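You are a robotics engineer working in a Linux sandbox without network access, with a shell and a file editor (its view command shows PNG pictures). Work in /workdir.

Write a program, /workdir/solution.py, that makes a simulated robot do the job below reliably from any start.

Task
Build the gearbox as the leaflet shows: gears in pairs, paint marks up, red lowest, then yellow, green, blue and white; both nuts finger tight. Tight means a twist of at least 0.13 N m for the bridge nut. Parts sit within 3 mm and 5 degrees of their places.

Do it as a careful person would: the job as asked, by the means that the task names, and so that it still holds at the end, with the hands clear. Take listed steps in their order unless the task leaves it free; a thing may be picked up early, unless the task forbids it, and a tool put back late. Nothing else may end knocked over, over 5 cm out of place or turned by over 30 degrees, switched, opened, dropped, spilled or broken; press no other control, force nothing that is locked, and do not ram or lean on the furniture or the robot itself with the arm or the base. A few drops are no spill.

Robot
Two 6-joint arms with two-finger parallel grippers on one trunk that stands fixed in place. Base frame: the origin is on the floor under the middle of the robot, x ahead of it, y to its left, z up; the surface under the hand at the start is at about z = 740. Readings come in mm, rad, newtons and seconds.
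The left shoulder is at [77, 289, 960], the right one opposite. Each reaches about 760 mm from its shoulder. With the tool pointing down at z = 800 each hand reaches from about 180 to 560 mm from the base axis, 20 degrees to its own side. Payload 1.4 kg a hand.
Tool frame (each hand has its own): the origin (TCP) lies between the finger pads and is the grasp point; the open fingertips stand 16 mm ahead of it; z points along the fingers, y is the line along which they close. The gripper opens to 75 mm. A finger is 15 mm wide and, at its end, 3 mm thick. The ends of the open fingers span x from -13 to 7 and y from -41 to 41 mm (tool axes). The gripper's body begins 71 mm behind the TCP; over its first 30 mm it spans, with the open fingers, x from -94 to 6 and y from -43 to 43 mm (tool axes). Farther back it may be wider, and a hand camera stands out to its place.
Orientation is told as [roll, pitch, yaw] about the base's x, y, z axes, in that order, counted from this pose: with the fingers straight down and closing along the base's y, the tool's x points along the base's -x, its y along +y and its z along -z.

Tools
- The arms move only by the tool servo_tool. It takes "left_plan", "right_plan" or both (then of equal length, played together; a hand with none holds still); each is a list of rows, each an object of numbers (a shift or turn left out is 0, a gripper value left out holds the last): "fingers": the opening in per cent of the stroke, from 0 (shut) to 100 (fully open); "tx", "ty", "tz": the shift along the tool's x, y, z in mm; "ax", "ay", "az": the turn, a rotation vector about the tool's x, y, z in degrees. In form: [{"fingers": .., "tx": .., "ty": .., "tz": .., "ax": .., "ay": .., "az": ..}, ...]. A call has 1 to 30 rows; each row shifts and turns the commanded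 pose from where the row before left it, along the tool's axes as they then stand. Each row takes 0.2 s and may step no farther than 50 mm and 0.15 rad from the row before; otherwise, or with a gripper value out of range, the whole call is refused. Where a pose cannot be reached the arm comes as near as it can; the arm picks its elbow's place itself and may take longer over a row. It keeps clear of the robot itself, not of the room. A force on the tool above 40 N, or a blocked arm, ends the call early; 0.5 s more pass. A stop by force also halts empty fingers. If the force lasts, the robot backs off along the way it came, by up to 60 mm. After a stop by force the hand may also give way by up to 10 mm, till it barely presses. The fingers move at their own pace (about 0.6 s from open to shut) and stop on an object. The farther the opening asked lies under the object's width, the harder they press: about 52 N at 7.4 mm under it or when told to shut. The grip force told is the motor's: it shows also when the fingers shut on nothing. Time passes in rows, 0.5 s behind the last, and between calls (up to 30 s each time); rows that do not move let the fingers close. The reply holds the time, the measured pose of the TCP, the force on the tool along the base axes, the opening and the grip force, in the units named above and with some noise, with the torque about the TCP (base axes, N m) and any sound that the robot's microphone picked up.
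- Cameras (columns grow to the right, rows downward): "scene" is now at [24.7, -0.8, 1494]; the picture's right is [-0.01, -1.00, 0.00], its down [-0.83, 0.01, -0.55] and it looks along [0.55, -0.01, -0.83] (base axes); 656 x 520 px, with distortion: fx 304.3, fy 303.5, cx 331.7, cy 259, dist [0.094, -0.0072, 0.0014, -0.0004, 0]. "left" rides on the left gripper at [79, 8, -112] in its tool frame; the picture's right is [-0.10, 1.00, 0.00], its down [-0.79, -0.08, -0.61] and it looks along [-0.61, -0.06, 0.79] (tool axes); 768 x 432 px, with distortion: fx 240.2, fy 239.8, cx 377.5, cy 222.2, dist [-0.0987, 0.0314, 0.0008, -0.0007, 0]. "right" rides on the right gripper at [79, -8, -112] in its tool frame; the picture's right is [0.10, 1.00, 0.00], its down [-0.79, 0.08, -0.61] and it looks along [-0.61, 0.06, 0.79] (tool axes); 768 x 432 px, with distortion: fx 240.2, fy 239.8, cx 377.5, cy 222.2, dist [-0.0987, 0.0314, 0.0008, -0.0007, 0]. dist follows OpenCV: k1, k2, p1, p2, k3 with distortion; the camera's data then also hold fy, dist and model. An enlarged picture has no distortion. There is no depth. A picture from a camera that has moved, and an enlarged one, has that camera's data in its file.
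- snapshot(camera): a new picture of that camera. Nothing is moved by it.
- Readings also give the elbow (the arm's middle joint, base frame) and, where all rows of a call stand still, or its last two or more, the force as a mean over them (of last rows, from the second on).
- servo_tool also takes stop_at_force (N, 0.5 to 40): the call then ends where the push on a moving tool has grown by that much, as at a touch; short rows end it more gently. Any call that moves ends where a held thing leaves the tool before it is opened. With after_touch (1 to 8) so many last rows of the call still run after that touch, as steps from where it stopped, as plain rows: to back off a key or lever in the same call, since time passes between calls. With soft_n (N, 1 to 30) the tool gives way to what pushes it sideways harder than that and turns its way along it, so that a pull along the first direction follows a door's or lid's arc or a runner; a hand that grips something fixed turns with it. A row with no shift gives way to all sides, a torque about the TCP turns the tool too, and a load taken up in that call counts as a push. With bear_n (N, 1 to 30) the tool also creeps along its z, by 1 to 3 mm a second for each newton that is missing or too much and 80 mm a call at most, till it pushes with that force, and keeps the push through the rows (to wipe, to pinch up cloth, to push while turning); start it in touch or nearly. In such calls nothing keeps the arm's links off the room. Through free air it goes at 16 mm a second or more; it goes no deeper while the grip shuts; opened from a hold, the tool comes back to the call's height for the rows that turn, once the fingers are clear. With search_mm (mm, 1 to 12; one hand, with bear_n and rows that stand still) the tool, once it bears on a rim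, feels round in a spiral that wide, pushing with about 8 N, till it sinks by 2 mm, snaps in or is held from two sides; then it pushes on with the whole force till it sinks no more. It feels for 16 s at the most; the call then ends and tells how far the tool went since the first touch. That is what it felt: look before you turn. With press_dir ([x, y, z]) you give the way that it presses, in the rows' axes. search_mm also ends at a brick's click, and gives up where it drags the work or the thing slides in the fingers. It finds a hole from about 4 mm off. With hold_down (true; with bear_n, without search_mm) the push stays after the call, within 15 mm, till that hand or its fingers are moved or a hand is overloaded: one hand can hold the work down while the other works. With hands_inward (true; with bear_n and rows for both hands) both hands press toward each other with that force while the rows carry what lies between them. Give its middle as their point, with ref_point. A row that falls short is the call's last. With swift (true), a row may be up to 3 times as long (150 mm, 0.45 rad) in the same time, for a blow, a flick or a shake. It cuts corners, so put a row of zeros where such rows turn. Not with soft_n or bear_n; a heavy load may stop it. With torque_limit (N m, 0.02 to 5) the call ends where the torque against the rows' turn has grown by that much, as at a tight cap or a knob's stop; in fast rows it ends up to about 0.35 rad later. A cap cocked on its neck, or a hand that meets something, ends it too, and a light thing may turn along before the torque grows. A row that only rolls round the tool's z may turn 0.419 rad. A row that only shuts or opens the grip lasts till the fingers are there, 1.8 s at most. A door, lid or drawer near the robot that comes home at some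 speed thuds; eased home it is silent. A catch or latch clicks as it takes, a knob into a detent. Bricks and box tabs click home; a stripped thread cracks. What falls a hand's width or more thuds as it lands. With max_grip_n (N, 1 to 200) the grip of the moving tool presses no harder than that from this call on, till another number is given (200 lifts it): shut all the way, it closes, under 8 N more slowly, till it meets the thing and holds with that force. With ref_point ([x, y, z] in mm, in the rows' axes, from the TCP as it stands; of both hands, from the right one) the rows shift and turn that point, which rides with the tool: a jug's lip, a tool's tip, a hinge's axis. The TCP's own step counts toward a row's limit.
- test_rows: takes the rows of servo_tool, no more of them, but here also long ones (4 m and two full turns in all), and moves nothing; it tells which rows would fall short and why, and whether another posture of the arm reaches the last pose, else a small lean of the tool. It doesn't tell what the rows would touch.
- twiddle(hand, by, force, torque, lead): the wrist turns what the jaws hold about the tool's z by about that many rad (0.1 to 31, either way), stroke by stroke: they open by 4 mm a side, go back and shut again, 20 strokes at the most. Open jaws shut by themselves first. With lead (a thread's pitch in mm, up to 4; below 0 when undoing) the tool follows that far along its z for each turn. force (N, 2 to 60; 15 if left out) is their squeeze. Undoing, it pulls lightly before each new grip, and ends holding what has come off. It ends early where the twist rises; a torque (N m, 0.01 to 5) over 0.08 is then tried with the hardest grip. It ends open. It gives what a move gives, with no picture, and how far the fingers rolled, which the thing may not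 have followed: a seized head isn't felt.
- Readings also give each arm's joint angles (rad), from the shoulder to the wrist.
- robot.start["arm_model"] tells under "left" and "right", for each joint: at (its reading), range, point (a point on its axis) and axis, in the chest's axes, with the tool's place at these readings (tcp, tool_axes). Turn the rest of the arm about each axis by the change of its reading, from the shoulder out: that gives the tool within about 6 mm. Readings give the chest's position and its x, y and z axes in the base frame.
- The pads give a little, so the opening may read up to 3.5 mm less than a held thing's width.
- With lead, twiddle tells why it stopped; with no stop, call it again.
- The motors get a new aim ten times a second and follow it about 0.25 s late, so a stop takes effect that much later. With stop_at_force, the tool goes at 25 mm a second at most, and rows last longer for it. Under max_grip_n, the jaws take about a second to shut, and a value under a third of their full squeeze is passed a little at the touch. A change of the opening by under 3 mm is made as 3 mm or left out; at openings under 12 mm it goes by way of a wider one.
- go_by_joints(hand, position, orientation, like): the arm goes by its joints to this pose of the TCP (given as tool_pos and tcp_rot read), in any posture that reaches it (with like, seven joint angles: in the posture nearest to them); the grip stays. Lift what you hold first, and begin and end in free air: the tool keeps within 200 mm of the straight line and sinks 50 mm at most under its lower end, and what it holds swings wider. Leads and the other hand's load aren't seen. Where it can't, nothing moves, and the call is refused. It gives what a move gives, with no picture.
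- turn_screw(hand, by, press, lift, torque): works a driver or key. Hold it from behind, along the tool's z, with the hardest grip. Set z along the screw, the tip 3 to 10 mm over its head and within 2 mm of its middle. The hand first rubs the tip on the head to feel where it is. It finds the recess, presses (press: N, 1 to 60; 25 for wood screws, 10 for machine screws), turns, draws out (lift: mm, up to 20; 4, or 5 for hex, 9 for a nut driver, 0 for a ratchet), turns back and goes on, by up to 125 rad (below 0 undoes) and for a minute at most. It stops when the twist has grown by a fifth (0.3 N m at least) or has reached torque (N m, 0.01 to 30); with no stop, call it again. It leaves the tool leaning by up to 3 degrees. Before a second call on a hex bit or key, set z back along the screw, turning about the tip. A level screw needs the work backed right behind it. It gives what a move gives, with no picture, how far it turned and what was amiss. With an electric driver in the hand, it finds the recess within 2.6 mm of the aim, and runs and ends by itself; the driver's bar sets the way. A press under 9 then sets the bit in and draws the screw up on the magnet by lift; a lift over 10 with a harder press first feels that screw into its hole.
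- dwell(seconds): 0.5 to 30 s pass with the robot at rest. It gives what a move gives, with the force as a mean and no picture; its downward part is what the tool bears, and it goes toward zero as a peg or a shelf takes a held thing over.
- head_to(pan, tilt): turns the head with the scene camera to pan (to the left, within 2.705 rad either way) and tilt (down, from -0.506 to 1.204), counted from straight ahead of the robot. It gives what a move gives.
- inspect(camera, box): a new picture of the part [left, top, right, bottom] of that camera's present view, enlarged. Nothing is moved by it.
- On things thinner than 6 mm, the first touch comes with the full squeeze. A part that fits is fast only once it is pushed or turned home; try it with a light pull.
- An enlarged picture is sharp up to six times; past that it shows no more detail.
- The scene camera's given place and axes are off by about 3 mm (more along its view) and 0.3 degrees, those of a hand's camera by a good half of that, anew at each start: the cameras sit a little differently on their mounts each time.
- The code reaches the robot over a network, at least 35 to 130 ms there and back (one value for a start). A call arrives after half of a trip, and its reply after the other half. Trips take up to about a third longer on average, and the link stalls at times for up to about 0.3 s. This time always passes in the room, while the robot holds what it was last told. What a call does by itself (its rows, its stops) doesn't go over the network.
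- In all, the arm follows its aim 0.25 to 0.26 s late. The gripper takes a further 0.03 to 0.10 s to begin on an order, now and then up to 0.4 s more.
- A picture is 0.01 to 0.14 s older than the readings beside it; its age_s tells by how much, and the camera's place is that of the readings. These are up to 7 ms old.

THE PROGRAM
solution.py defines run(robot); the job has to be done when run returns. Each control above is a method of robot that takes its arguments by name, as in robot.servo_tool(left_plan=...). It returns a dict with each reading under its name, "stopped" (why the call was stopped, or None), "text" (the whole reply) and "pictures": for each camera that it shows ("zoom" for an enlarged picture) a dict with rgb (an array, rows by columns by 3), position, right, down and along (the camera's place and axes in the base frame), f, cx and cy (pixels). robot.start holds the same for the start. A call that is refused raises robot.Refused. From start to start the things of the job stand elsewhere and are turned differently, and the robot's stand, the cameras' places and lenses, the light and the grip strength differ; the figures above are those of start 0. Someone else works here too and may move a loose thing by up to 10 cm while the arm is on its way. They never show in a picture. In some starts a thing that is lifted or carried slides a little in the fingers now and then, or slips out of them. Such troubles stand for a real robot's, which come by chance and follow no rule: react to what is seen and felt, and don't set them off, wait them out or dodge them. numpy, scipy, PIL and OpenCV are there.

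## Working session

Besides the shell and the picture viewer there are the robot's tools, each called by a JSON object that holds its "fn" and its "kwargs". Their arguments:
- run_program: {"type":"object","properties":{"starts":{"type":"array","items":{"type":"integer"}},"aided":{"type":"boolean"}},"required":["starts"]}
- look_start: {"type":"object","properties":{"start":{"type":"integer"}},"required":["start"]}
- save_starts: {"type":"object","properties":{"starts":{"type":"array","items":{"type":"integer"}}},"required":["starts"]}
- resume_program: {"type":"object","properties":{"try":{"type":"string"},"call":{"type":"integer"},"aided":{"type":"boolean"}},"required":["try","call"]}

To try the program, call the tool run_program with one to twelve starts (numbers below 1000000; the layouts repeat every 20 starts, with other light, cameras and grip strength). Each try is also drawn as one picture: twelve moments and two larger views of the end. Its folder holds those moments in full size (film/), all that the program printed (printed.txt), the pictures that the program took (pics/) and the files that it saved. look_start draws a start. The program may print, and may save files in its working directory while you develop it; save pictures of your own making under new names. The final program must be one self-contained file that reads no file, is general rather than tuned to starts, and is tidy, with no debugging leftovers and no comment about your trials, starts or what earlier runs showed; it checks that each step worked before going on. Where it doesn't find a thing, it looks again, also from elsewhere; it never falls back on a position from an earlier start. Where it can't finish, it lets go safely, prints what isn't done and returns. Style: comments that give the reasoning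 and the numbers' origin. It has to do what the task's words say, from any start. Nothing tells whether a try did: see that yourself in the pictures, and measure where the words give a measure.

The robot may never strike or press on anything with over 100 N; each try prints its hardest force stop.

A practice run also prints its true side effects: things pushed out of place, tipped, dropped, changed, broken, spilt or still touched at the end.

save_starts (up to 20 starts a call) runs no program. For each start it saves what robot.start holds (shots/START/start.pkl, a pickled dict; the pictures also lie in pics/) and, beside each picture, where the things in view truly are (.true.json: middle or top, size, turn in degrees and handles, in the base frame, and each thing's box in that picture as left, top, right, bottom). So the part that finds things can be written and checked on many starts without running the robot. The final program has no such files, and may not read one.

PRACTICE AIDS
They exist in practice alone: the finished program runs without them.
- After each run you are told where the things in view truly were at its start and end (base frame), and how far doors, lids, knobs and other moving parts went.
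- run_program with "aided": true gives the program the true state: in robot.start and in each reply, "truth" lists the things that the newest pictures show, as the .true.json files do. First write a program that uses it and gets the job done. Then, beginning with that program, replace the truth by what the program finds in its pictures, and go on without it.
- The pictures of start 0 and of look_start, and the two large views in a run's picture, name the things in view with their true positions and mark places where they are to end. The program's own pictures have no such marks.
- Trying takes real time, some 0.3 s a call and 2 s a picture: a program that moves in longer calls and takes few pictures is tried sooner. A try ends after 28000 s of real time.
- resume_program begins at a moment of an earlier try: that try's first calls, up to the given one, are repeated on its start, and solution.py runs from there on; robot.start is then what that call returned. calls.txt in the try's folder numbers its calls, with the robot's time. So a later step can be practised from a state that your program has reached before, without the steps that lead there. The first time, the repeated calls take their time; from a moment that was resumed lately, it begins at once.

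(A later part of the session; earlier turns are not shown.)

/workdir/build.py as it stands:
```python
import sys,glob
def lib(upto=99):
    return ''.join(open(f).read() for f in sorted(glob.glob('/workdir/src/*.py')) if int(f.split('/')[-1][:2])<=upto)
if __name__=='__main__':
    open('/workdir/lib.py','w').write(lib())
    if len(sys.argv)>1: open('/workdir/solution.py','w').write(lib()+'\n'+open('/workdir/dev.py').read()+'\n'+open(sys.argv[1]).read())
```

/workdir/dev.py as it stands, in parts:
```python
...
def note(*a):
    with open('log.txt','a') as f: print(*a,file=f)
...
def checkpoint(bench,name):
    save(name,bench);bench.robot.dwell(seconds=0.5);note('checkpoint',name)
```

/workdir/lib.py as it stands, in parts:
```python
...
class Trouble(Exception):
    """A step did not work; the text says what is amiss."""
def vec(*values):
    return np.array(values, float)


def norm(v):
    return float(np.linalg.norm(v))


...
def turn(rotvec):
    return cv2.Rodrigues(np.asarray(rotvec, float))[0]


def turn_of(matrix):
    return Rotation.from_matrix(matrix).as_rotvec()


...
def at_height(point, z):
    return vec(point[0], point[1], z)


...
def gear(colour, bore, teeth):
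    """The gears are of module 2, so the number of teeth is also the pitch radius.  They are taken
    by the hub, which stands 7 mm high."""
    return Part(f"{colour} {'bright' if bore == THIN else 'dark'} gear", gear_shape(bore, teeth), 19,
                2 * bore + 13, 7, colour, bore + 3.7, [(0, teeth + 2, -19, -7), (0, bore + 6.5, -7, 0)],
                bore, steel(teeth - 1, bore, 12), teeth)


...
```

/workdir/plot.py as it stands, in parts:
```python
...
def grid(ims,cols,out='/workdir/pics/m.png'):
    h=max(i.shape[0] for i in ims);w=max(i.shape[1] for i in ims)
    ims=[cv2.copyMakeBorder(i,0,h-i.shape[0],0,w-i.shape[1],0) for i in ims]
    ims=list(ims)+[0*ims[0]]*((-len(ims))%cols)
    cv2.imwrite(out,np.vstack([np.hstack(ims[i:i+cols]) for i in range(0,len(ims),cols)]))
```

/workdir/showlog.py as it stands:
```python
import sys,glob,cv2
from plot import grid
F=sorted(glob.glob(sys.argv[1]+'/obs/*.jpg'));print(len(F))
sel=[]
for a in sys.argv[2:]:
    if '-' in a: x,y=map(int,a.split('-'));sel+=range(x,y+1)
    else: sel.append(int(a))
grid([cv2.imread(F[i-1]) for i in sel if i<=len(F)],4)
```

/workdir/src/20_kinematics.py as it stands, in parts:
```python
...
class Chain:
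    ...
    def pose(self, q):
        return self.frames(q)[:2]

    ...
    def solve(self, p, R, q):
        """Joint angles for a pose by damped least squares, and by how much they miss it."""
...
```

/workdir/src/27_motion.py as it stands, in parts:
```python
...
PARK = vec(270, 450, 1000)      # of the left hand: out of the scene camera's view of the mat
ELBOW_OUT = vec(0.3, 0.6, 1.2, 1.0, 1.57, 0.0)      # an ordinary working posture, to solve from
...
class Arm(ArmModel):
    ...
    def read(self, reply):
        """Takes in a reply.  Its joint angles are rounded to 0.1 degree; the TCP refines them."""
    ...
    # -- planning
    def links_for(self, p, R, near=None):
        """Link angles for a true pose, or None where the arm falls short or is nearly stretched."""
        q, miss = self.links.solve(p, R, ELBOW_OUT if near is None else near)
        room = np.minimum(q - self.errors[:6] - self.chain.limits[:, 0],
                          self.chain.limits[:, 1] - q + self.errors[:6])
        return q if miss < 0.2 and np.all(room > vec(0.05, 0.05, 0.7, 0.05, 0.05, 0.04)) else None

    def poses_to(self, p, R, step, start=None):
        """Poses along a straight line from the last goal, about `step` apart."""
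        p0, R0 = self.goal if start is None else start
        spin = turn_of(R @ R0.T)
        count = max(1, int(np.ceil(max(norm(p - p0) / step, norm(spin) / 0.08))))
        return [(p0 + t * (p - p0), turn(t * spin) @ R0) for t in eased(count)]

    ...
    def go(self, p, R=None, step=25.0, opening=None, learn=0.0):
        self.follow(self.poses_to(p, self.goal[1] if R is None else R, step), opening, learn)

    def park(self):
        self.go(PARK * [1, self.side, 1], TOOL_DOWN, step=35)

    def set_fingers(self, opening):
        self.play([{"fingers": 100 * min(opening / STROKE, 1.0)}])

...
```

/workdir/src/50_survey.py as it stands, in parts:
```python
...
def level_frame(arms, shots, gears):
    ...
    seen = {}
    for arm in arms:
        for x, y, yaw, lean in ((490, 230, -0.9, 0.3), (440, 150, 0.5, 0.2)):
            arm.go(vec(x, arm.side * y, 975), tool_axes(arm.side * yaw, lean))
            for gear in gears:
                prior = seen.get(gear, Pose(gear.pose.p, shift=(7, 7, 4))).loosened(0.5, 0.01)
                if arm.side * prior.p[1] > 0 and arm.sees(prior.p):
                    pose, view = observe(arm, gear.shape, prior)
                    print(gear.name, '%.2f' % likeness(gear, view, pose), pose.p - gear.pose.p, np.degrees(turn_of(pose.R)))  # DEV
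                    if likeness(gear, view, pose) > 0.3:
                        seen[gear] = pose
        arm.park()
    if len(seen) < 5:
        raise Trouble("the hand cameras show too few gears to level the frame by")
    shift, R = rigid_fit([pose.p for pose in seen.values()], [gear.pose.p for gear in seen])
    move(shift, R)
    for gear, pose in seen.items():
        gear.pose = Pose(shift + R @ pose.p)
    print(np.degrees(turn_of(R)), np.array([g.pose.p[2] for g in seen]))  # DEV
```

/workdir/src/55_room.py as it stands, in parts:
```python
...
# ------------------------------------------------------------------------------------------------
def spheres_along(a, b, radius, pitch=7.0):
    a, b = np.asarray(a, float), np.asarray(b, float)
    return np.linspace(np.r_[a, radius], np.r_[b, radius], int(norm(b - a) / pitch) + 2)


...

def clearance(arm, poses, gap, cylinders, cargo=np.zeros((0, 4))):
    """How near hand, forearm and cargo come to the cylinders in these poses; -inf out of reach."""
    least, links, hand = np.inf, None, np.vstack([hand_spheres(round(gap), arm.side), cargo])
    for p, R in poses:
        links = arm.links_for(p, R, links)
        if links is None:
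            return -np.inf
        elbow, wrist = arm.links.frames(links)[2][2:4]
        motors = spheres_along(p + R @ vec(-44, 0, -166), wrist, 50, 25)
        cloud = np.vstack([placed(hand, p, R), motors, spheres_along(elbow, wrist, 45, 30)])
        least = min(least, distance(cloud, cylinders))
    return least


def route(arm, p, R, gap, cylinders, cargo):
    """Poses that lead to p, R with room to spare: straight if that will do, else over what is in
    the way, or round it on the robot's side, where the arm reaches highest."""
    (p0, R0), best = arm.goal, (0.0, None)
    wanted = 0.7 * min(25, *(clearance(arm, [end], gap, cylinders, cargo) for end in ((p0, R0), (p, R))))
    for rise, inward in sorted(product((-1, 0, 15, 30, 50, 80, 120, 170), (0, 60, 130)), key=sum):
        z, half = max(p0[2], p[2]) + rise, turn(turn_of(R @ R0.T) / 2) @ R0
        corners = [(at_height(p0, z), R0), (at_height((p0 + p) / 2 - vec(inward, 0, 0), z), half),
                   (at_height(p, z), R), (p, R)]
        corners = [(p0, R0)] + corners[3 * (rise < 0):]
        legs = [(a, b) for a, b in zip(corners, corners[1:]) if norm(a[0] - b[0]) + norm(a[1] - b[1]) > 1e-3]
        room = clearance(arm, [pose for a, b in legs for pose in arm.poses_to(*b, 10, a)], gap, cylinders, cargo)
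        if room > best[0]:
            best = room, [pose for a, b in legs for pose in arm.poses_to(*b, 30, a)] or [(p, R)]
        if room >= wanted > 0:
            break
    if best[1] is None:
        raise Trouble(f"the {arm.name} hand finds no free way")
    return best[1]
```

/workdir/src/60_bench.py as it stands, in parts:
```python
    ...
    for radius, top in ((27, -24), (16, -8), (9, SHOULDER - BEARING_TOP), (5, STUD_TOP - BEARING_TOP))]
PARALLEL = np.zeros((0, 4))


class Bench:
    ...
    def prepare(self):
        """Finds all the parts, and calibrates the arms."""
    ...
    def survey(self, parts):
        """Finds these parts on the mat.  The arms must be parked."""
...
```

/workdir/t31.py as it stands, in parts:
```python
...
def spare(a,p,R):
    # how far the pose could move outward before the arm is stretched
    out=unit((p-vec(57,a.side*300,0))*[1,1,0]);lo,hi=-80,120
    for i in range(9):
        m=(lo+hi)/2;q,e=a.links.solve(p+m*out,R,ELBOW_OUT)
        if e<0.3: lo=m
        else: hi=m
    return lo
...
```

{"fn": "run_program", "kwargs": {"starts": [2]}}

```text
start 2: the program crashed; ended at 170 s after 121 calls; force stops 0; side effects: none; picture: runs/018_start2/film.png
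truly, at the start (base frame, mm): thin gear shaft middle [590.0, 225.0, 829.0], turned -90.0 degrees; small thrust collar middle [360.0, 65.0, 756.0], turned -90.0 degrees; red marked bright gear middle [495.0, 240.0, 761.0], turned -90.0 degrees; yellow marked bright gear middle [375.0, 150.0, 761.0], turned -90.0 degrees; green marked bright gear middle [585.0, 150.0, 761.0], turned -90.0 degrees; blue marked bright gear middle [485.0, 160.0, 761.0], turned -90.0 degrees; white marked bright gear middle [390.0, 250.0, 761.0], turned -90.0 degrees; small shaft sleeve middle [355.0, 0.0, 758.0], turned -90.0 degrees; thick gear shaft middle [590.0, -295.0, 829.0], turned -90.0 degrees; large thrust collar middle [360.0, -125.0, 756.0], turned -90.0 degrees; red marked dark gear middle [375.0, -225.0, 761.0], turned -90.0 degrees; yellow marked dark gear middle [510.0, -355.0, 761.0], turned -90.0 degrees; green marked dark gear middle [490.0, -235.0, 761.0], turned -90.0 degrees; blue marked dark gear middle [395.0, -345.0, 761.0], turned -90.0 degrees; white marked dark gear middle [587.0, -210.0, 761.0], turned -90.0 degrees; large shaft sleeve middle [355.0, -60.0, 758.0], turned -90.0 degrees
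truly, at the end (base frame, mm): thin gear shaft middle [475.0, 8.0, 834.0], turned -117.0 degrees; small thrust collar middle [360.0, 65.0, 756.0], turned -90.0 degrees; red marked bright gear middle [495.0, 240.0, 761.0], turned -90.0 degrees; yellow marked bright gear middle [375.0, 150.0, 761.0], turned -90.0 degrees; green marked bright gear middle [585.0, 150.0, 761.0], turned -90.0 degrees; blue marked bright gear middle [485.0, 160.0, 761.0], turned -90.0 degrees; white marked bright gear middle [390.0, 250.0, 761.0], turned -90.0 degrees; small shaft sleeve middle [355.0, 0.0, 758.0], turned -90.0 degrees; thick gear shaft middle [590.0, -296.0, 829.0], turned -90.0 degrees; large thrust collar middle [360.0, -125.0, 756.0], turned -90.0 degrees; red marked dark gear middle [375.0, -225.0, 761.0], turned -90.0 degrees; yellow marked dark gear middle [510.0, -355.0, 761.0], turned -90.0 degrees; green marked dark gear middle [490.0, -235.0, 761.0], turned -90.0 degrees; blue marked dark gear middle [395.0, -345.0, 761.0], turned -90.0 degrees; white marked dark gear middle [587.0, -210.0, 761.0], turned -90.0 degrees; large shaft sleeve middle [355.0, -60.0, 758.0], turned -90.0 degrees
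 dark gear 0.60 [-2.55  2.03 -0.99] [-0.01  0.01 -0.  ]
green dark gear 0.39 [-3.16  3.31  1.78] [ 0.24  0.36 -0.  ]
blue dark gear 0.37 [-2.21  2.81 -0.37] [0.15 0.   0.  ]
white dark gear 0.83 [-4.05  2.89  1.98] [ 0.02  0.31 -0.  ]
[-0.33  0.59  0.12] [771.27 771.98 771.13 771.39 769.36 771.92 771.   770.98 769.64 771.38]
thick shaft the right arm was stopped: stopped in row 6 (right hand): the held thing left the tool; the commanded pose is now the measured one
Traceback (most recent call last):
  File "solution.py", line 1460, in run
    try: step(b,part);break
         ~~~~^^^^^^^^
  File "solution.py", line 1341, in set_shaft
    pick(bench, arm, shaft, R_pick, lift=45)
    ~~~~^^^^^^^^^^^^^^^^^^^^^^^^^^^^^^^^^^^^
  File "solution.py", line 1295, in pick
    arm.go(p + lift * UP, step=8, learn=0.3)
    ~~~~~~^^^^^^^^^^^^^^^^^^^^^^^^^^^^^^^^^^
  File "solution.py", line 396, in go
    self.follow(self.poses_to(p, self.goal[1] if R is None else R, step), opening, learn)
    ~~~~~~~~~~~^^^^^^^^^^^^^^^^^^^^^^^^^^^^^^^^^^^^^^^^^^^^^^^^^^^^^^^^^^^^^^^^^^^^^^^^^^
  File "solution.py", line 392, in follow
    self.play(self.rows_for(self.aims_for(poses), opening))
    ~~~~~~~~~^^^^^^^^^^^^^^^^^^^^^^^^^^^^^^^^^^^^^^^^^^^^^^
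  File "solution.py", line 388, in play
    raise Trouble(f"the {self.name} arm was stopped: {reply['stopped']}")
<run_path>.Trouble: the right arm was stopped: stopped in row 6 (right hand): the held thing left the tool; the commanded pose is now the measured one

During handling of the above exception, another exception occurred:

Traceback (most recent call last):
  File "solution.py", line 1465, in run
    a.held=None;a.posture.load=0;a.set_fingers(75);a.go(a.goal[0]+30*UP);b.park(a)
                                                                         ~~~~~~^^^
  File "solution.py", line 1190, in park
    self.travel(arm, PARK * [1, arm.side, 1], TOOL_DOWN, learn=0.0)
    ~~~~~~~~~~~^^^^^^^^^^^^^^^^^^^^^^^^^^^^^^^^^^^^^^^^^^^^^^^^^^^^
  File "solution.py", line 1186, in travel
    poses = route(arm, p, R, max(arm.gap, opening or 0), self.cylinders(*carried), cargo)
  File "solution.py", line 1119, in route
    raise Trouble(f"the {arm.name} hand finds no free way")
<run_path>.Trouble: the right hand finds no free way
```

```bash
cd /workdir; cat runs/018_start2/log.txt; tail -22 runs/018_start2/calls.txt; python showlog.py runs/018_start2 19-30
```

```text
  obs 1 0.60 [496.65 238.18 774.22] d [-2.07 -0.56  3.21] [-0.05 -0.04  0.  ] t 104
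  obs 2 0.62 [376.61 147.99 772.98] d [-1.28  0.2   1.97] [-0.   -0.01 -0.  ] t 104
  obs 3 0.49 [587.14 147.3  773.11] d [-2.03 -1.38  2.09] [-0.06 -0.03 -0.  ] t 104
  obs 4 0.56 [486.27 159.2  775.64] d [-2.61  1.02  4.62] [-0.2  -0.05  0.  ] t 104
  obs 5 0.57 [496.53 238.5  774.9 ] d [-0.13  0.31  0.69] [-0.11  0.06 -0.  ] t 110
  obs 6 0.89 [377.01 148.58 773.88] d [0.4  0.59 0.89] [ 0.07  0.03 -0.  ] t 110
  obs 7 0.44 [586.17 148.6  775.16] d [-0.96  1.3   2.05] [-0.14  0.08  0.  ] t 110
  obs 8 0.63 [486.42 158.54 774.46] d [ 0.14 -0.66 -1.19] [-0.31  0.05 -0.  ] t 110
  obs 9 0.81 [392.05 249.52 771.98] d [-0.71  1.41  0.97] [-0.02 -0.02 -0.  ] t 110
  obs 10 0.69 [ 492.19 -234.04  771.59] d [-1.81  4.4   0.6 ] [ 0.04 -0.    0.  ] t 116
  obs 11 0.91 [ 589.48 -208.86  771.33] d [-2.08  4.31  0.33] [ 0.05 -0.02  0.  ] t 116
  obs 12 0.68 [ 376.29 -225.86  770.72] d [-2.35  2.81 -0.26] [ 0.04  0.02 -0.  ] t 121
  obs 13 0.71 [ 511.97 -356.88  770.01] d [-2.55  2.03 -0.99] [-0.01  0.01 -0.  ] t 121
  obs 14 0.49 [ 490.84 -235.14  772.77] d [-1.35 -1.09  1.18] [ 0.24  0.36 -0.  ] t 121
  obs 15 0.58 [ 396.38 -346.3   770.62] d [-2.21  2.81 -0.37] [0.15 0.   0.  ] t 121
  obs 16 0.83 [ 587.51 -210.27  772.99] d [-1.97 -1.41  1.65] [ 0.02  0.31 -0.  ] t 121
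checkpoint prepared
== thin shaft 33.82059781
  obs 17 0.79 [592.3  223.81 906.35] d [-2.02  0.26 -0.64] [-0.11  0.24 -0.  ] t 130
   at err [ 0.25  0.19 -4.68] rot [0.11 0.18 0.01] F [ 4.5 -0.8  3.9] gap 32.5
  obs 18 0.77 [596.79 224.68 802.26] d [0.33 0.62 0.11] [-0.27 -0.99  0.14] t 136
held thin shaft [ 0.03  1.43 -0.49] [ 0.19 -0.38 -0.15] gap 16.2
  obs 19 0.68 [478.59   6.13 781.4 ] d [-0.15  0.74 -0.59] [ 0.11  0.27 -0.  ] t 140
  obs 20 0.79 [478.88   6.27 816.48] d [ 0.12 -0.06 -0.02] [ -0.09  -0.12 -27.07] t 140
held thin shaft [-0.14  0.    0.23] [-0.01  0.05  0.  ] gap 16.2
line_up 0.6 at 12
   lower err [ 0.37 -0.34  1.65] rot [ 0.02  0.08 -0.08] F [ 0.1 -0.9 -0.2] gap 16.2
   lower err [ 0.74 -0.23  2.17] rot [0.16 0.1  0.05] F [0.4 0.6 0.2] gap 16.2
  obs 21 0.73 [480.5    6.35 912.04] d [1.91 0.21 0.64] [-0.05  0.46  0.  ] t 149
== thick shaft 35.901478276
  obs 22 0.69 [ 594.82 -296.92  906.6 ] d [-0.22  1.79 -0.42] [-0.33  0.25  0.  ] t 157
   at err [1.25 0.21 3.1 ] rot [ 0.01 -0.34  0.03] F [9.  0.3 1.8] gap 38.0
TROUBLE the right arm was stopped: stopped in row 6 (right hand): the held thing left the tool; the commanded pose is now the measured one
100 140.1 s inspect
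101 140.3 s inspect
102 141.6 s servo_tool
103 143.6 s servo_tool
104 145.2 s servo_tool
105 146.2 s servo_tool
106 147.1 s servo_tool
107 148.7 s servo_tool
108 148.8 s inspect
109 153.1 s servo_tool
110 156.9 s servo_tool
111 157.0 s inspect
112 158.5 s servo_tool
113 159.7 s servo_tool
114 160.6 s servo_tool
115 161.6 s servo_tool
116 163.9 s servo_tool
117 165.2 s servo_tool
118 166.2 s servo_tool
119 167.2 s servo_tool
120 168.4 s servo_tool
121 169.5 s servo_tool
22
```

```bash
cd /workdir; python - <<'E'
s=open('src/27_motion.py').read()
old=s[s.index('    def links_for'):s.index('    def poses_to')]
new='''    def links_for(self, p, R, near=None, bend=0.7):
        """Link angles for a true pose, or None where a joint comes near its limit or the elbow is
        bent less than `bend`; at 0.7 the arm has 14 mm of reach to spare."""
        q, miss = self.links.solve(p, R, ELBOW_OUT if near is None else near)
        low, high = self.chain.limits.T + self.errors[:6]
        return q if miss < 0.2 and q[2] > bend and np.all((q > low + 0.04) & (q < high - 0.04)) else None

'''
s=s.replace(old,new)
open('src/27_motion.py','w').write(s)
s=open('src/55_room.py').read()
s=s.replace("cargo=np.zeros((0, 4))):","cargo=EMPTY, bend=0.7):").replace("arm.links_for(p, R, links)","arm.links_for(p, R, links, bend)")
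s=s.replace('''def spheres_along(''','''EMPTY = np.zeros((0, 4))


def spheres_along(''')
old=s[s.index('def route('):]
new='''def route(arm, p, R, gap, cylinders, cargo):
    """Poses that lead to p, R with room to spare: straight if that will do, else over what is in
    the way, or round it on the robot's side, where the arm reaches highest."""
    (p0, R0), best = arm.goal, (-np.inf, None)
    room_at = lambda poses: clearance(arm, poses, gap, cylinders, cargo, bend=0.45)
    ends = min(room_at([(p0, R0)]), room_at([(p, R)]))      # no way can have more room than these
    for rise, inward in sorted(product((-1, 0, 15, 30, 50, 80, 120, 170), (0, 60, 130)), key=sum):
        z, half = max(p0[2], p[2]) + rise, turn(turn_of(R @ R0.T) / 2) @ R0
        corners = [(at_height(p0, z), R0), (at_height((p0 + p) / 2 - vec(inward, 0, 0), z), half),
                   (at_height(p, z), R), (p, R)]
        corners = [(p0, R0)] + corners[3 * (rise < 0):]
        legs = [(a, b) for a, b in zip(corners, corners[1:]) if norm(a[0] - b[0]) + norm(a[1] - b[1]) > 1e-3]
        room = room_at([pose for a, b in legs for pose in arm.poses_to(*b, 10, a)])
        if room > best[0] + 0.5:
            best = room, [pose for a, b in legs for pose in arm.poses_to(*b, 30, a)] or [(p, R)]
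        if room > min(18, ends - 2):
            break
    if best[0] <= min(0, ends - 2):
        raise Trouble(f"the {arm.name} hand finds no free way")
    return best[1]
'''
s=s.replace(old,new)
open('src/55_room.py','w').write(s)
s=open('src/60_bench.py').read()
s=s.replace("PARALLEL = np.zeros((0, 4))\n","").replace("PARALLEL","EMPTY")
open('src/60_bench.py','w').write(s)
s=open('src/50_survey.py').read()
s=s.replace("print(gear.name, '%.2f'","note(gear.name, '%.2f'").replace("print(np.degrees(turn_of(R)), np.array","note(np.degrees(turn_of(R)), np.array")
open('src/50_survey.py','w').write(s)
E
cat > e12.py <<'E'
def run(robot):
    b=Bench(robot);b.prepare();checkpoint(b,'prepared')
    for step,parts in ((set_shaft,b.kit.shafts),(thread_ring,b.kit.rings)):
        for part in parts:
            for k in range(3):
                note('==',part.name,time.process_time())
                try: step(b,part);break
                except Trouble as t:
                    note('TROUBLE',t);print(part.name,str(t)[:70])
                    for a in b.arms:
                        if a.held: note('at',a.p,'from',part.pose.p,'gap',a.gap);print(a.p-part.pose.p,a.gap)
                        if a.held and a.gap>part.width-4: return
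                        if norm(a.p-PARK*[1,a.side,1])>30:
                            a.held=None;a.posture.load=0;a.set_fingers(part.width+16);a.go(a.goal[0]-40*a.R[:,2]);b.park(a)
                    try: b.survey([part])
                    except Trouble as t: print(t);return
    checkpoint(b,'stacked')
E
python build.py e12.py
```

```text
(no output)
```

{"fn": "run_program", "kwargs": {"starts": [2,3,4,6]}}

```text
start 2: the program ran to its end; ended at 284 s after 213 calls; force stops 0; side effects: none; picture: runs/019_start2/film.png
truly, at the start (base frame, mm): thin gear shaft middle [590.0, 225.0, 829.0], turned -90.0 degrees; small thrust collar middle [360.0, 65.0, 756.0], turned -90.0 degrees; red marked bright gear middle [495.0, 240.0, 761.0], turned -90.0 degrees; yellow marked bright gear middle [375.0, 150.0, 761.0], turned -90.0 degrees; green marked bright gear middle [585.0, 150.0, 761.0], turned -90.0 degrees; blue marked bright gear middle [485.0, 160.0, 761.0], turned -90.0 degrees; white marked bright gear middle [390.0, 250.0, 761.0], turned -90.0 degrees; small shaft sleeve middle [355.0, 0.0, 758.0], turned -90.0 degrees; thick gear shaft middle [590.0, -295.0, 829.0], turned -90.0 degrees; large thrust collar middle [360.0, -125.0, 756.0], turned -90.0 degrees; red marked dark gear middle [375.0, -225.0, 761.0], turned -90.0 degrees; yellow marked dark gear middle [510.0, -355.0, 761.0], turned -90.0 degrees; green marked dark gear middle [490.0, -235.0, 761.0], turned -90.0 degrees; blue marked dark gear middle [395.0, -345.0, 761.0], turned -90.0 degrees; white marked dark gear middle [587.0, -210.0, 761.0], turned -90.0 degrees; large shaft sleeve middle [355.0, -60.0, 758.0], turned -90.0 degrees
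truly, at the end (base frame, mm): thin gear shaft middle [475.0, 8.0, 834.0], turned -118.0 degrees; small thrust collar middle [475.0, 8.0, 786.0], turned -115.0 degrees; red marked bright gear middle [475.0, 8.0, 799.0], turned -161.0 degrees; yellow marked bright gear middle [375.0, 150.0, 761.0], turned -90.0 degrees; green marked bright gear middle [585.0, 150.0, 761.0], turned -90.0 degrees; blue marked bright gear middle [485.0, 160.0, 761.0], turned -90.0 degrees; white marked bright gear middle [390.0, 250.0, 761.0], turned -90.0 degrees; small shaft sleeve middle [355.0, 0.0, 758.0], turned -90.0 degrees; thick gear shaft middle [475.0, -54.0, 834.0], turned -59.0 degrees; large thrust collar middle [475.0, -54.0, 786.0], turned -61.0 degrees; red marked dark gear middle [375.0, -225.0, 761.0], turned -90.0 degrees; yellow marked dark gear middle [510.0, -355.0, 761.0], turned -90.0 degrees; green marked dark gear middle [490.0, -235.0, 761.0], turned -90.0 degrees; blue marked dark gear middle [395.0, -345.0, 761.0], turned -90.0 degrees; white marked dark gear middle [587.0, -210.0, 761.0], turned -90.0 degrees; large shaft sleeve middle [355.0, -60.0, 758.0], turned -90.0 degrees
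red bright gear the red bright gear is not to be seen where it should be
not found: red bright gear

start 3: the program crashed; ended at 187 s after 129 calls; force stops 0; side effects: none; picture: runs/019_start3/film.png
truly, at the start (base frame, mm): thin gear shaft middle [590.0, 225.0, 829.0], turned -90.0 degrees; small thrust collar middle [360.0, 65.0, 756.0], turned -90.0 degrees; red marked bright gear middle [495.0, 240.0, 761.0], turned -90.0 degrees; yellow marked bright gear middle [375.0, 150.0, 761.0], turned -90.0 degrees; green marked bright gear middle [585.0, 150.0, 761.0], turned -90.0 degrees; blue marked bright gear middle [485.0, 160.0, 761.0], turned -90.0 degrees; white marked bright gear middle [390.0, 250.0, 761.0], turned -90.0 degrees; small shaft sleeve middle [355.0, 0.0, 758.0], turned -90.0 degrees; thick gear shaft middle [590.0, -295.0, 829.0], turned -90.0 degrees; large thrust collar middle [360.0, -125.0, 756.0], turned -90.0 degrees; red marked dark gear middle [375.0, -225.0, 761.0], turned -90.0 degrees; yellow marked dark gear middle [510.0, -355.0, 761.0], turned -90.0 degrees; green marked dark gear middle [490.0, -235.0, 761.0], turned -90.0 degrees; blue marked dark gear middle [395.0, -345.0, 761.0], turned -90.0 degrees; white marked dark gear middle [587.0, -210.0, 761.0], turned -90.0 degrees; large shaft sleeve middle [355.0, -60.0, 758.0], turned -90.0 degrees
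truly, at the end (base frame, mm): thin gear shaft middle [475.0, 8.0, 834.0], turned -117.0 degrees; small thrust collar middle [360.0, 65.0, 756.0], turned -90.0 degrees; red marked bright gear middle [495.0, 240.0, 761.0], turned -90.0 degrees; yellow marked bright gear middle [375.0, 150.0, 761.0], turned -90.0 degrees; green marked bright gear middle [585.0, 150.0, 761.0], turned -90.0 degrees; blue marked bright gear middle [485.0, 160.0, 761.0], turned -90.0 degrees; white marked bright gear middle [390.0, 250.0, 761.0], turned -90.0 degrees; small shaft sleeve middle [355.0, 0.0, 758.0], turned -90.0 degrees; thick gear shaft middle [475.0, -54.0, 834.0], turned -60.0 degrees; large thrust collar middle [360.0, -125.0, 756.0], turned -90.0 degrees; red marked dark gear middle [375.0, -225.0, 761.0], turned -90.0 degrees; yellow marked dark gear middle [510.0, -355.0, 761.0], turned -90.0 degrees; green marked dark gear middle [490.0, -235.0, 761.0], turned -90.0 degrees; blue marked dark gear middle [395.0, -345.0, 761.0], turned -90.0 degrees; white marked dark gear middle [587.0, -210.0, 761.0], turned -90.0 degrees; large shaft sleeve middle [355.0, -60.0, 758.0], turned -90.0 degrees
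thick shaft the right hand finds no free way
Traceback (most recent call last):
  File "solution.py", line 1463, in run
    try: step(b,part);break
         ~~~~^^^^^^^^
  File "solution.py", line 1360, in set_shaft
    bench.park(arm)
    ~~~~~~~~~~^^^^^
  File "solution.py", line 1193, in park
    self.travel(arm, PARK * [1, arm.side, 1], TOOL_DOWN, learn=0.0)
    ~~~~~~~~~~~^^^^^^^^^^^^^^^^^^^^^^^^^^^^^^^^^^^^^^^^^^^^^^^^^^^^
  File "solution.py", line 1189, in travel
    poses = route(arm, p, R, max(arm.gap, opening or 0), self.cylinders(*carried), cargo)
  File "solution.py", line 1123, in route
    raise Trouble(f"the {arm.name} hand finds no free way")
<run_path>.Trouble: the right hand finds no free way

During handling of the above exception, another exception occurred:

Traceback (most recent call last):
  File "solution.py", line 1470, in run
    a.held=None;a.posture.load=0;a.set_fingers(part.width+16);a.go(a.goal[0]-40*a.R[:,2]);b.park(a)
                                                                                          ~~~~~~^^^
  File "solution.py", line 1193, in park
    self.travel(arm, PARK * [1, arm.side, 1], TOOL_DOWN, learn=0.0)
    ~~~~~~~~~~~^^^^^^^^^^^^^^^^^^^^^^^^^^^^^^^^^^^^^^^^^^^^^^^^^^^^
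  File "solution.py", line 1189, in travel
    poses = route(arm, p, R, max(arm.gap, opening or 0), self.cylinders(*carried), cargo)
  File "solution.py", line 1123, in route
    raise Trouble(f"the {arm.name} hand finds no free way")
<run_path>.Trouble: the right hand finds no free way

start 4: the program ran to its end; ended at 192 s after 139 calls; force stops 0; side effects: thick shaft is still touched; picture: runs/019_start4/film.png
truly, at the start (base frame, mm): thin gear shaft middle [590.0, 225.0, 829.0], turned -90.0 degrees; small thrust collar middle [360.0, 65.0, 756.0], turned -90.0 degrees; red marked bright gear middle [495.0, 240.0, 761.0], turned -90.0 degrees; yellow marked bright gear middle [375.0, 150.0, 761.0], turned -90.0 degrees; green marked bright gear middle [585.0, 150.0, 761.0], turned -90.0 degrees; blue marked bright gear middle [485.0, 160.0, 761.0], turned -90.0 degrees; white marked bright gear middle [390.0, 250.0, 761.0], turned -90.0 degrees; small shaft sleeve middle [355.0, 0.0, 758.0], turned -90.0 degrees; thick gear shaft middle [590.0, -295.0, 829.0], turned -90.0 degrees; large thrust collar middle [360.0, -125.0, 756.0], turned -90.0 degrees; red marked dark gear middle [375.0, -225.0, 761.0], turned -90.0 degrees; yellow marked dark gear middle [510.0, -355.0, 761.0], turned -90.0 degrees; green marked dark gear middle [490.0, -235.0, 761.0], turned -90.0 degrees; blue marked dark gear middle [395.0, -345.0, 761.0], turned -90.0 degrees; white marked dark gear middle [587.0, -210.0, 761.0], turned -90.0 degrees; large shaft sleeve middle [355.0, -60.0, 758.0], turned -90.0 degrees
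truly, at the end (base frame, mm): thin gear shaft middle [475.0, 8.0, 834.0], turned -118.0 degrees; small thrust collar middle [360.0, 65.0, 756.0], turned -90.0 degrees; red marked bright gear middle [495.0, 240.0, 761.0], turned -90.0 degrees; yellow marked bright gear middle [375.0, 150.0, 761.0], turned -90.0 degrees; green marked bright gear middle [585.0, 150.0, 761.0], turned -90.0 degrees; blue marked bright gear middle [485.0, 160.0, 761.0], turned -90.0 degrees; white marked bright gear middle [390.0, 250.0, 761.0], turned -90.0 degrees; small shaft sleeve middle [355.0, 0.0, 758.0], turned -90.0 degrees; thick gear shaft middle [462.0, -64.0, 900.0], turned -57.0 degrees; large thrust collar middle [360.0, -125.0, 756.0], turned -90.0 degrees; red marked dark gear middle [375.0, -225.0, 761.0], turned -90.0 degrees; yellow marked dark gear middle [510.0, -355.0, 761.0], turned -90.0 degrees; green marked dark gear middle [490.0, -235.0, 761.0], turned -90.0 degrees; blue marked dark gear middle [395.0, -345.0, 761.0], turned -90.0 degrees; white marked dark gear middle [587.0, -210.0, 761.0], turned -90.0 degrees; large shaft sleeve middle [355.0, -60.0, 758.0], turned -90.0 degrees
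thick shaft the large bearing is not to be seen where it should be
[-113.96  241.46   48.82] 21.4

start 6: the program ran to its end; ended at 360 s after 284 calls; force stops 0; side effects: none; picture: runs/019_start6/film.png
truly, at the start (base frame, mm): thin gear shaft middle [590.0, 225.0, 829.0], turned -90.0 degrees; small thrust collar middle [360.0, 65.0, 756.0], turned -90.0 degrees; red marked bright gear middle [495.0, 240.0, 761.0], turned -90.0 degrees; yellow marked bright gear middle [375.0, 150.0, 761.0], turned -90.0 degrees; green marked bright gear middle [585.0, 150.0, 761.0], turned -90.0 degrees; blue marked bright gear middle [485.0, 160.0, 761.0], turned -90.0 degrees; white marked bright gear middle [390.0, 250.0, 761.0], turned -90.0 degrees; small shaft sleeve middle [355.0, 0.0, 758.0], turned -90.0 degrees; thick gear shaft middle [590.0, -295.0, 829.0], turned -90.0 degrees; large thrust collar middle [360.0, -125.0, 756.0], turned -90.0 degrees; red marked dark gear middle [375.0, -225.0, 761.0], turned -90.0 degrees; yellow marked dark gear middle [510.0, -355.0, 761.0], turned -90.0 degrees; green marked dark gear middle [490.0, -235.0, 761.0], turned -90.0 degrees; blue marked dark gear middle [395.0, -345.0, 761.0], turned -90.0 degrees; white marked dark gear middle [587.0, -210.0, 761.0], turned -90.0 degrees; large shaft sleeve middle [355.0, -60.0, 758.0], turned -90.0 degrees
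truly, at the end (base frame, mm): thin gear shaft middle [475.0, 8.0, 834.0], turned -117.0 degrees; small thrust collar middle [475.0, 8.0, 786.0], turned -115.0 degrees; red marked bright gear middle [475.0, 8.0, 799.0], turned -132.0 degrees; yellow marked bright gear middle [475.0, 8.0, 818.0], turned -142.0 degrees; green marked bright gear middle [585.0, 150.0, 761.0], turned -90.0 degrees; blue marked bright gear middle [485.0, 160.0, 761.0], turned -90.0 degrees; white marked bright gear middle [390.0, 250.0, 761.0], turned -90.0 degrees; small shaft sleeve middle [355.0, 0.0, 758.0], turned -90.0 degrees; thick gear shaft middle [475.0, -54.0, 834.0], turned -60.0 degrees; large thrust collar middle [475.0, -54.0, 786.0], turned -89.0 degrees; red marked dark gear middle [475.0, -55.0, 799.0], turned -44.0 degrees; yellow marked dark gear middle [510.0, -355.0, 761.0], turned -90.0 degrees; green marked dark gear middle [490.0, -235.0, 761.0], turned -90.0 degrees; blue marked dark gear middle [395.0, -345.0, 761.0], turned -90.0 degrees; white marked dark gear middle [587.0, -210.0, 761.0], turned -90.0 degrees; large shaft sleeve middle [355.0, -60.0, 758.0], turned -90.0 degrees
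small collar the small collar is not to be seen where it should be
small collar the small collar is not where it was
small collar the small collar is not where it was
yellow bright gear the yellow bright gear is not to be seen where it should be
not found: yellow bright gear
```

```bash
cd /workdir; tail -12 runs/019_start2/log.txt; echo; tail -5 runs/019_start3/log.txt; echo; tail -7 runs/019_start4/log.txt; echo; grep -B2 -A1 TROUBLE runs/019_start6/log.txt; grep seated runs/019_start6/log.txt; python - <<'E'
import cv2,glob
from plot import grid
def f(s,i): return cv2.imread(sorted(glob.glob('runs/019_start%d/obs/*.jpg'%s))[i])
import re
L=open('runs/019_start6/log.txt').read()
n=[int(x) for x in re.findall(r'obs (\d+) [^\n]*\nTROUBLE',L)]
grid([f(2,-1),f(3,-1),f(4,-2),f(4,-1)]+[f(6,i-1) for i in n],4)
E
```

```text
  obs 37 0.62 [498.09 237.66 769.98] d [-0.32  0.68 -0.9 ] [ 0.01  0.38 -0.  ] t 248
   at err [0.9  0.28 0.51] rot [ 0.06 -0.28  0.06] F [ 1.5 -0.7  3.3] gap 45.6
  obs 38 0.67 [496.42 239.09 790.46] d [ 0.3   1.14 -0.21] [ 0.06  1.09 -0.07] t 253
held red bright gear [-0.26  1.33  0.03] [-0.03  0.06 -0.09] gap 28.7
  obs 39 0.68 [480.82   4.67 911.98] d [ 0.05 -1.51 -0.  ] [ 0.25  0.45 -0.  ] t 259
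  obs 40 0.72 [479.76   7.18 951.85] d [-0.01 -0.03 -0.1 ] [  0.43   0.54 -70.  ] t 259
held red bright gear [-0.04  0.    0.  ] [ 0.04  0.23 -0.02] gap 28.7
line_up 0.3 at 29
   lower err [-0.18 -0.12 -0.64] rot [-0.04 -0.02 -0.03] F [ 5.8 -3.3  0.1] gap 28.7
   lower err [-0.33 -0.1   3.98] rot [-0.28 -0.47 -0.12] F [ 0.1 -0.6  1.6] gap 28.7
  obs 41 0.17 [479.19   5.1  808.65] d [-1.63  0.43 -0.33] [-0.02  0.02  0.  ] t 269
TROUBLE the red bright gear is not to be seen where it should be

line_up 0.7 at 12
   lower err [1.   0.03 2.08] rot [-0.12  0.07  0.02] F [ 0.8  0.3 -1.9] gap 21.6
   lower err [0.93 0.22 1.79] rot [-0.06  0.1  -0.04] F [ 1.9  1.  -2. ] gap 21.6
  obs 26 0.57 [475.09 -54.63 911.35] d [ 0.23 -1.47 -0.26] [0.12 0.26 0.  ] t 183
TROUBLE the right hand finds no free way

held thick shaft [ 0.57  2.09 -0.28] [-0.06 -0.15  0.02] gap 21.4
line_up 0.2 at 12
   lower err [0.99 0.12 4.27] rot [-0.02 -0.25  0.11] F [5.5 3.1 2.7] gap 21.4
   lower err [11.28  7.21 18.42] rot [ 2.01 -3.11  0.1 ] F [2.3 2.1 4.3] gap 21.4
  obs 28 0.11 [472.19 -50.28 781.51] d [-4.22  7.49  0.01] [-0.06  0.19 -0.  ] t 191
TROUBLE the large bearing is not to be seen where it should be
at [480.86 -56.84 956.76] from [ 594.82 -298.29  907.94] gap 21.4

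   lower err [ 0.14 -0.5   2.86] rot [-0.25 -0.36 -0.06] F [-1.6  1.8  0.2] gap 31.7
  obs 31 0.21 [465.93   5.96 790.54] d [-1.58 -0.01  0.44] [0.01 0.01 0.  ] t 206
TROUBLE the small collar is not to be seen where it should be
== small collar 45.703088922
  obs 32 0.19 [583.45 221.97 759.08] d [-8.25 -2.64 -0.88] [-0.01 -0.04  0.  ] t 218
TROUBLE the small collar is not where it was
== small collar 47.531638397
  obs 33 0.18 [583.13 221.8  759.42] d [-8.53 -2.79 -0.53] [ 0.02 -0.    0.  ] t 230
TROUBLE the small collar is not where it was
== large collar 49.377988645
--
   lower err [-1.38 -0.97  5.89] rot [-0.35 -0.23 -0.18] F [0.8 0.7 1.6] gap 28.8
  obs 53 0.12 [467.4    5.95 828.12] d [-0.92  0.39  0.03] [-0.06 -0.02  0.  ] t 346
TROUBLE the yellow bright gear is not to be seen where it should be
seated [-0.48 -0.1   0.06]
seated [-0.95  0.32 -0.56]
seated [-1.07 -2.71 -1.21]
```

View /workdir/pics/m.png

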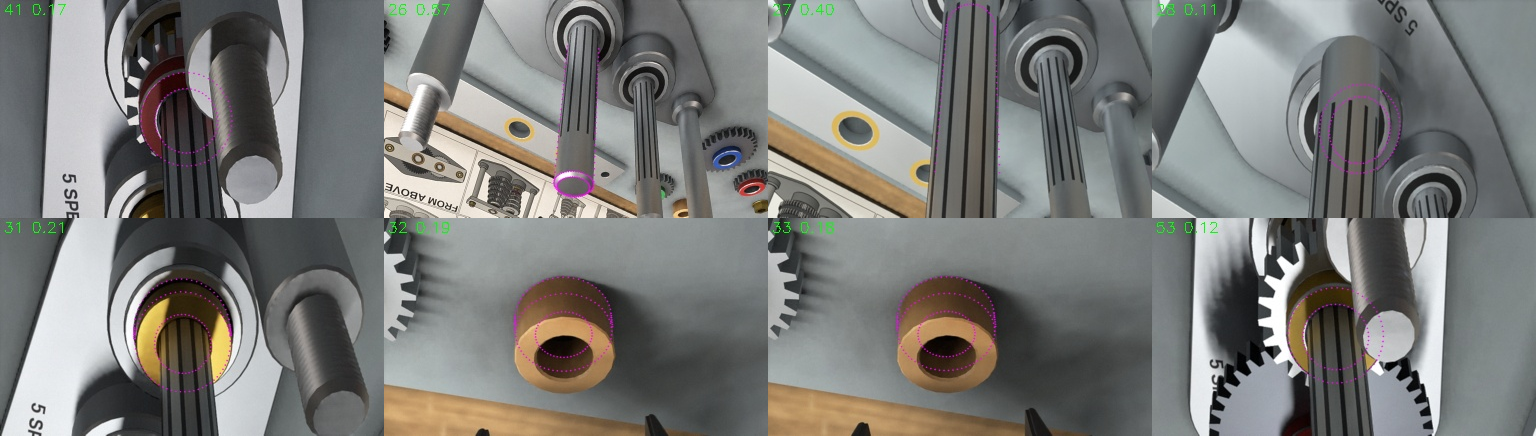

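```bash
cd /workdir; tail -17 runs/019_start4/log.txt | head -11; python showlog.py runs/019_start4 24-27
```

```text
  obs 23 0.61 [ 597.86 -299.47  801.1 ] d [-2.62 -0.16 -0.88] [-0.16 -1.82  0.15] t 167
held thick shaft [ 4.5  -0.57 -0.31] [-0.14 -0.65  0.03] gap 21.4
  obs 24 0.59 [475.23 -57.75 781.6 ] d [-1.24  1.04 -0.42] [-0.05  0.12 -0.  ] t 171
  obs 25 0.59 [482.16 -56.25 817.73] d [-0.55  0.05 -0.14] [ 0.15 -0.95 31.79] t 171
held thick shaft [0.68 0.05 0.39] [-0.03 -0.18  0.02] gap 21.4
line_up 0.7 at 5
   lower err [-1.3  -0.61  5.02] rot [-0.01  0.13 -0.01] F [5.1 3.2 1.9] gap 21.4
   lower err [ 8.7   5.21 19.86] rot [ 1.85 -3.06  0.02] F [4.7 3.  4.6] gap 21.4
  obs 26 0.32 [476.41 -57.77 781.5 ] d [ 1.18 -0.02 -0.1 ] [-0.07  0.2  -0.  ] t 183
  obs 27 0.40 [473.33 -56.56 819.13] d [-1.38  1.87 -0.03] [ 0.18 -0.49 31.99] t 183
held thick shaft [ 0.57  2.09 -0.28] [-0.06 -0.15  0.02] gap 21.4
28
```

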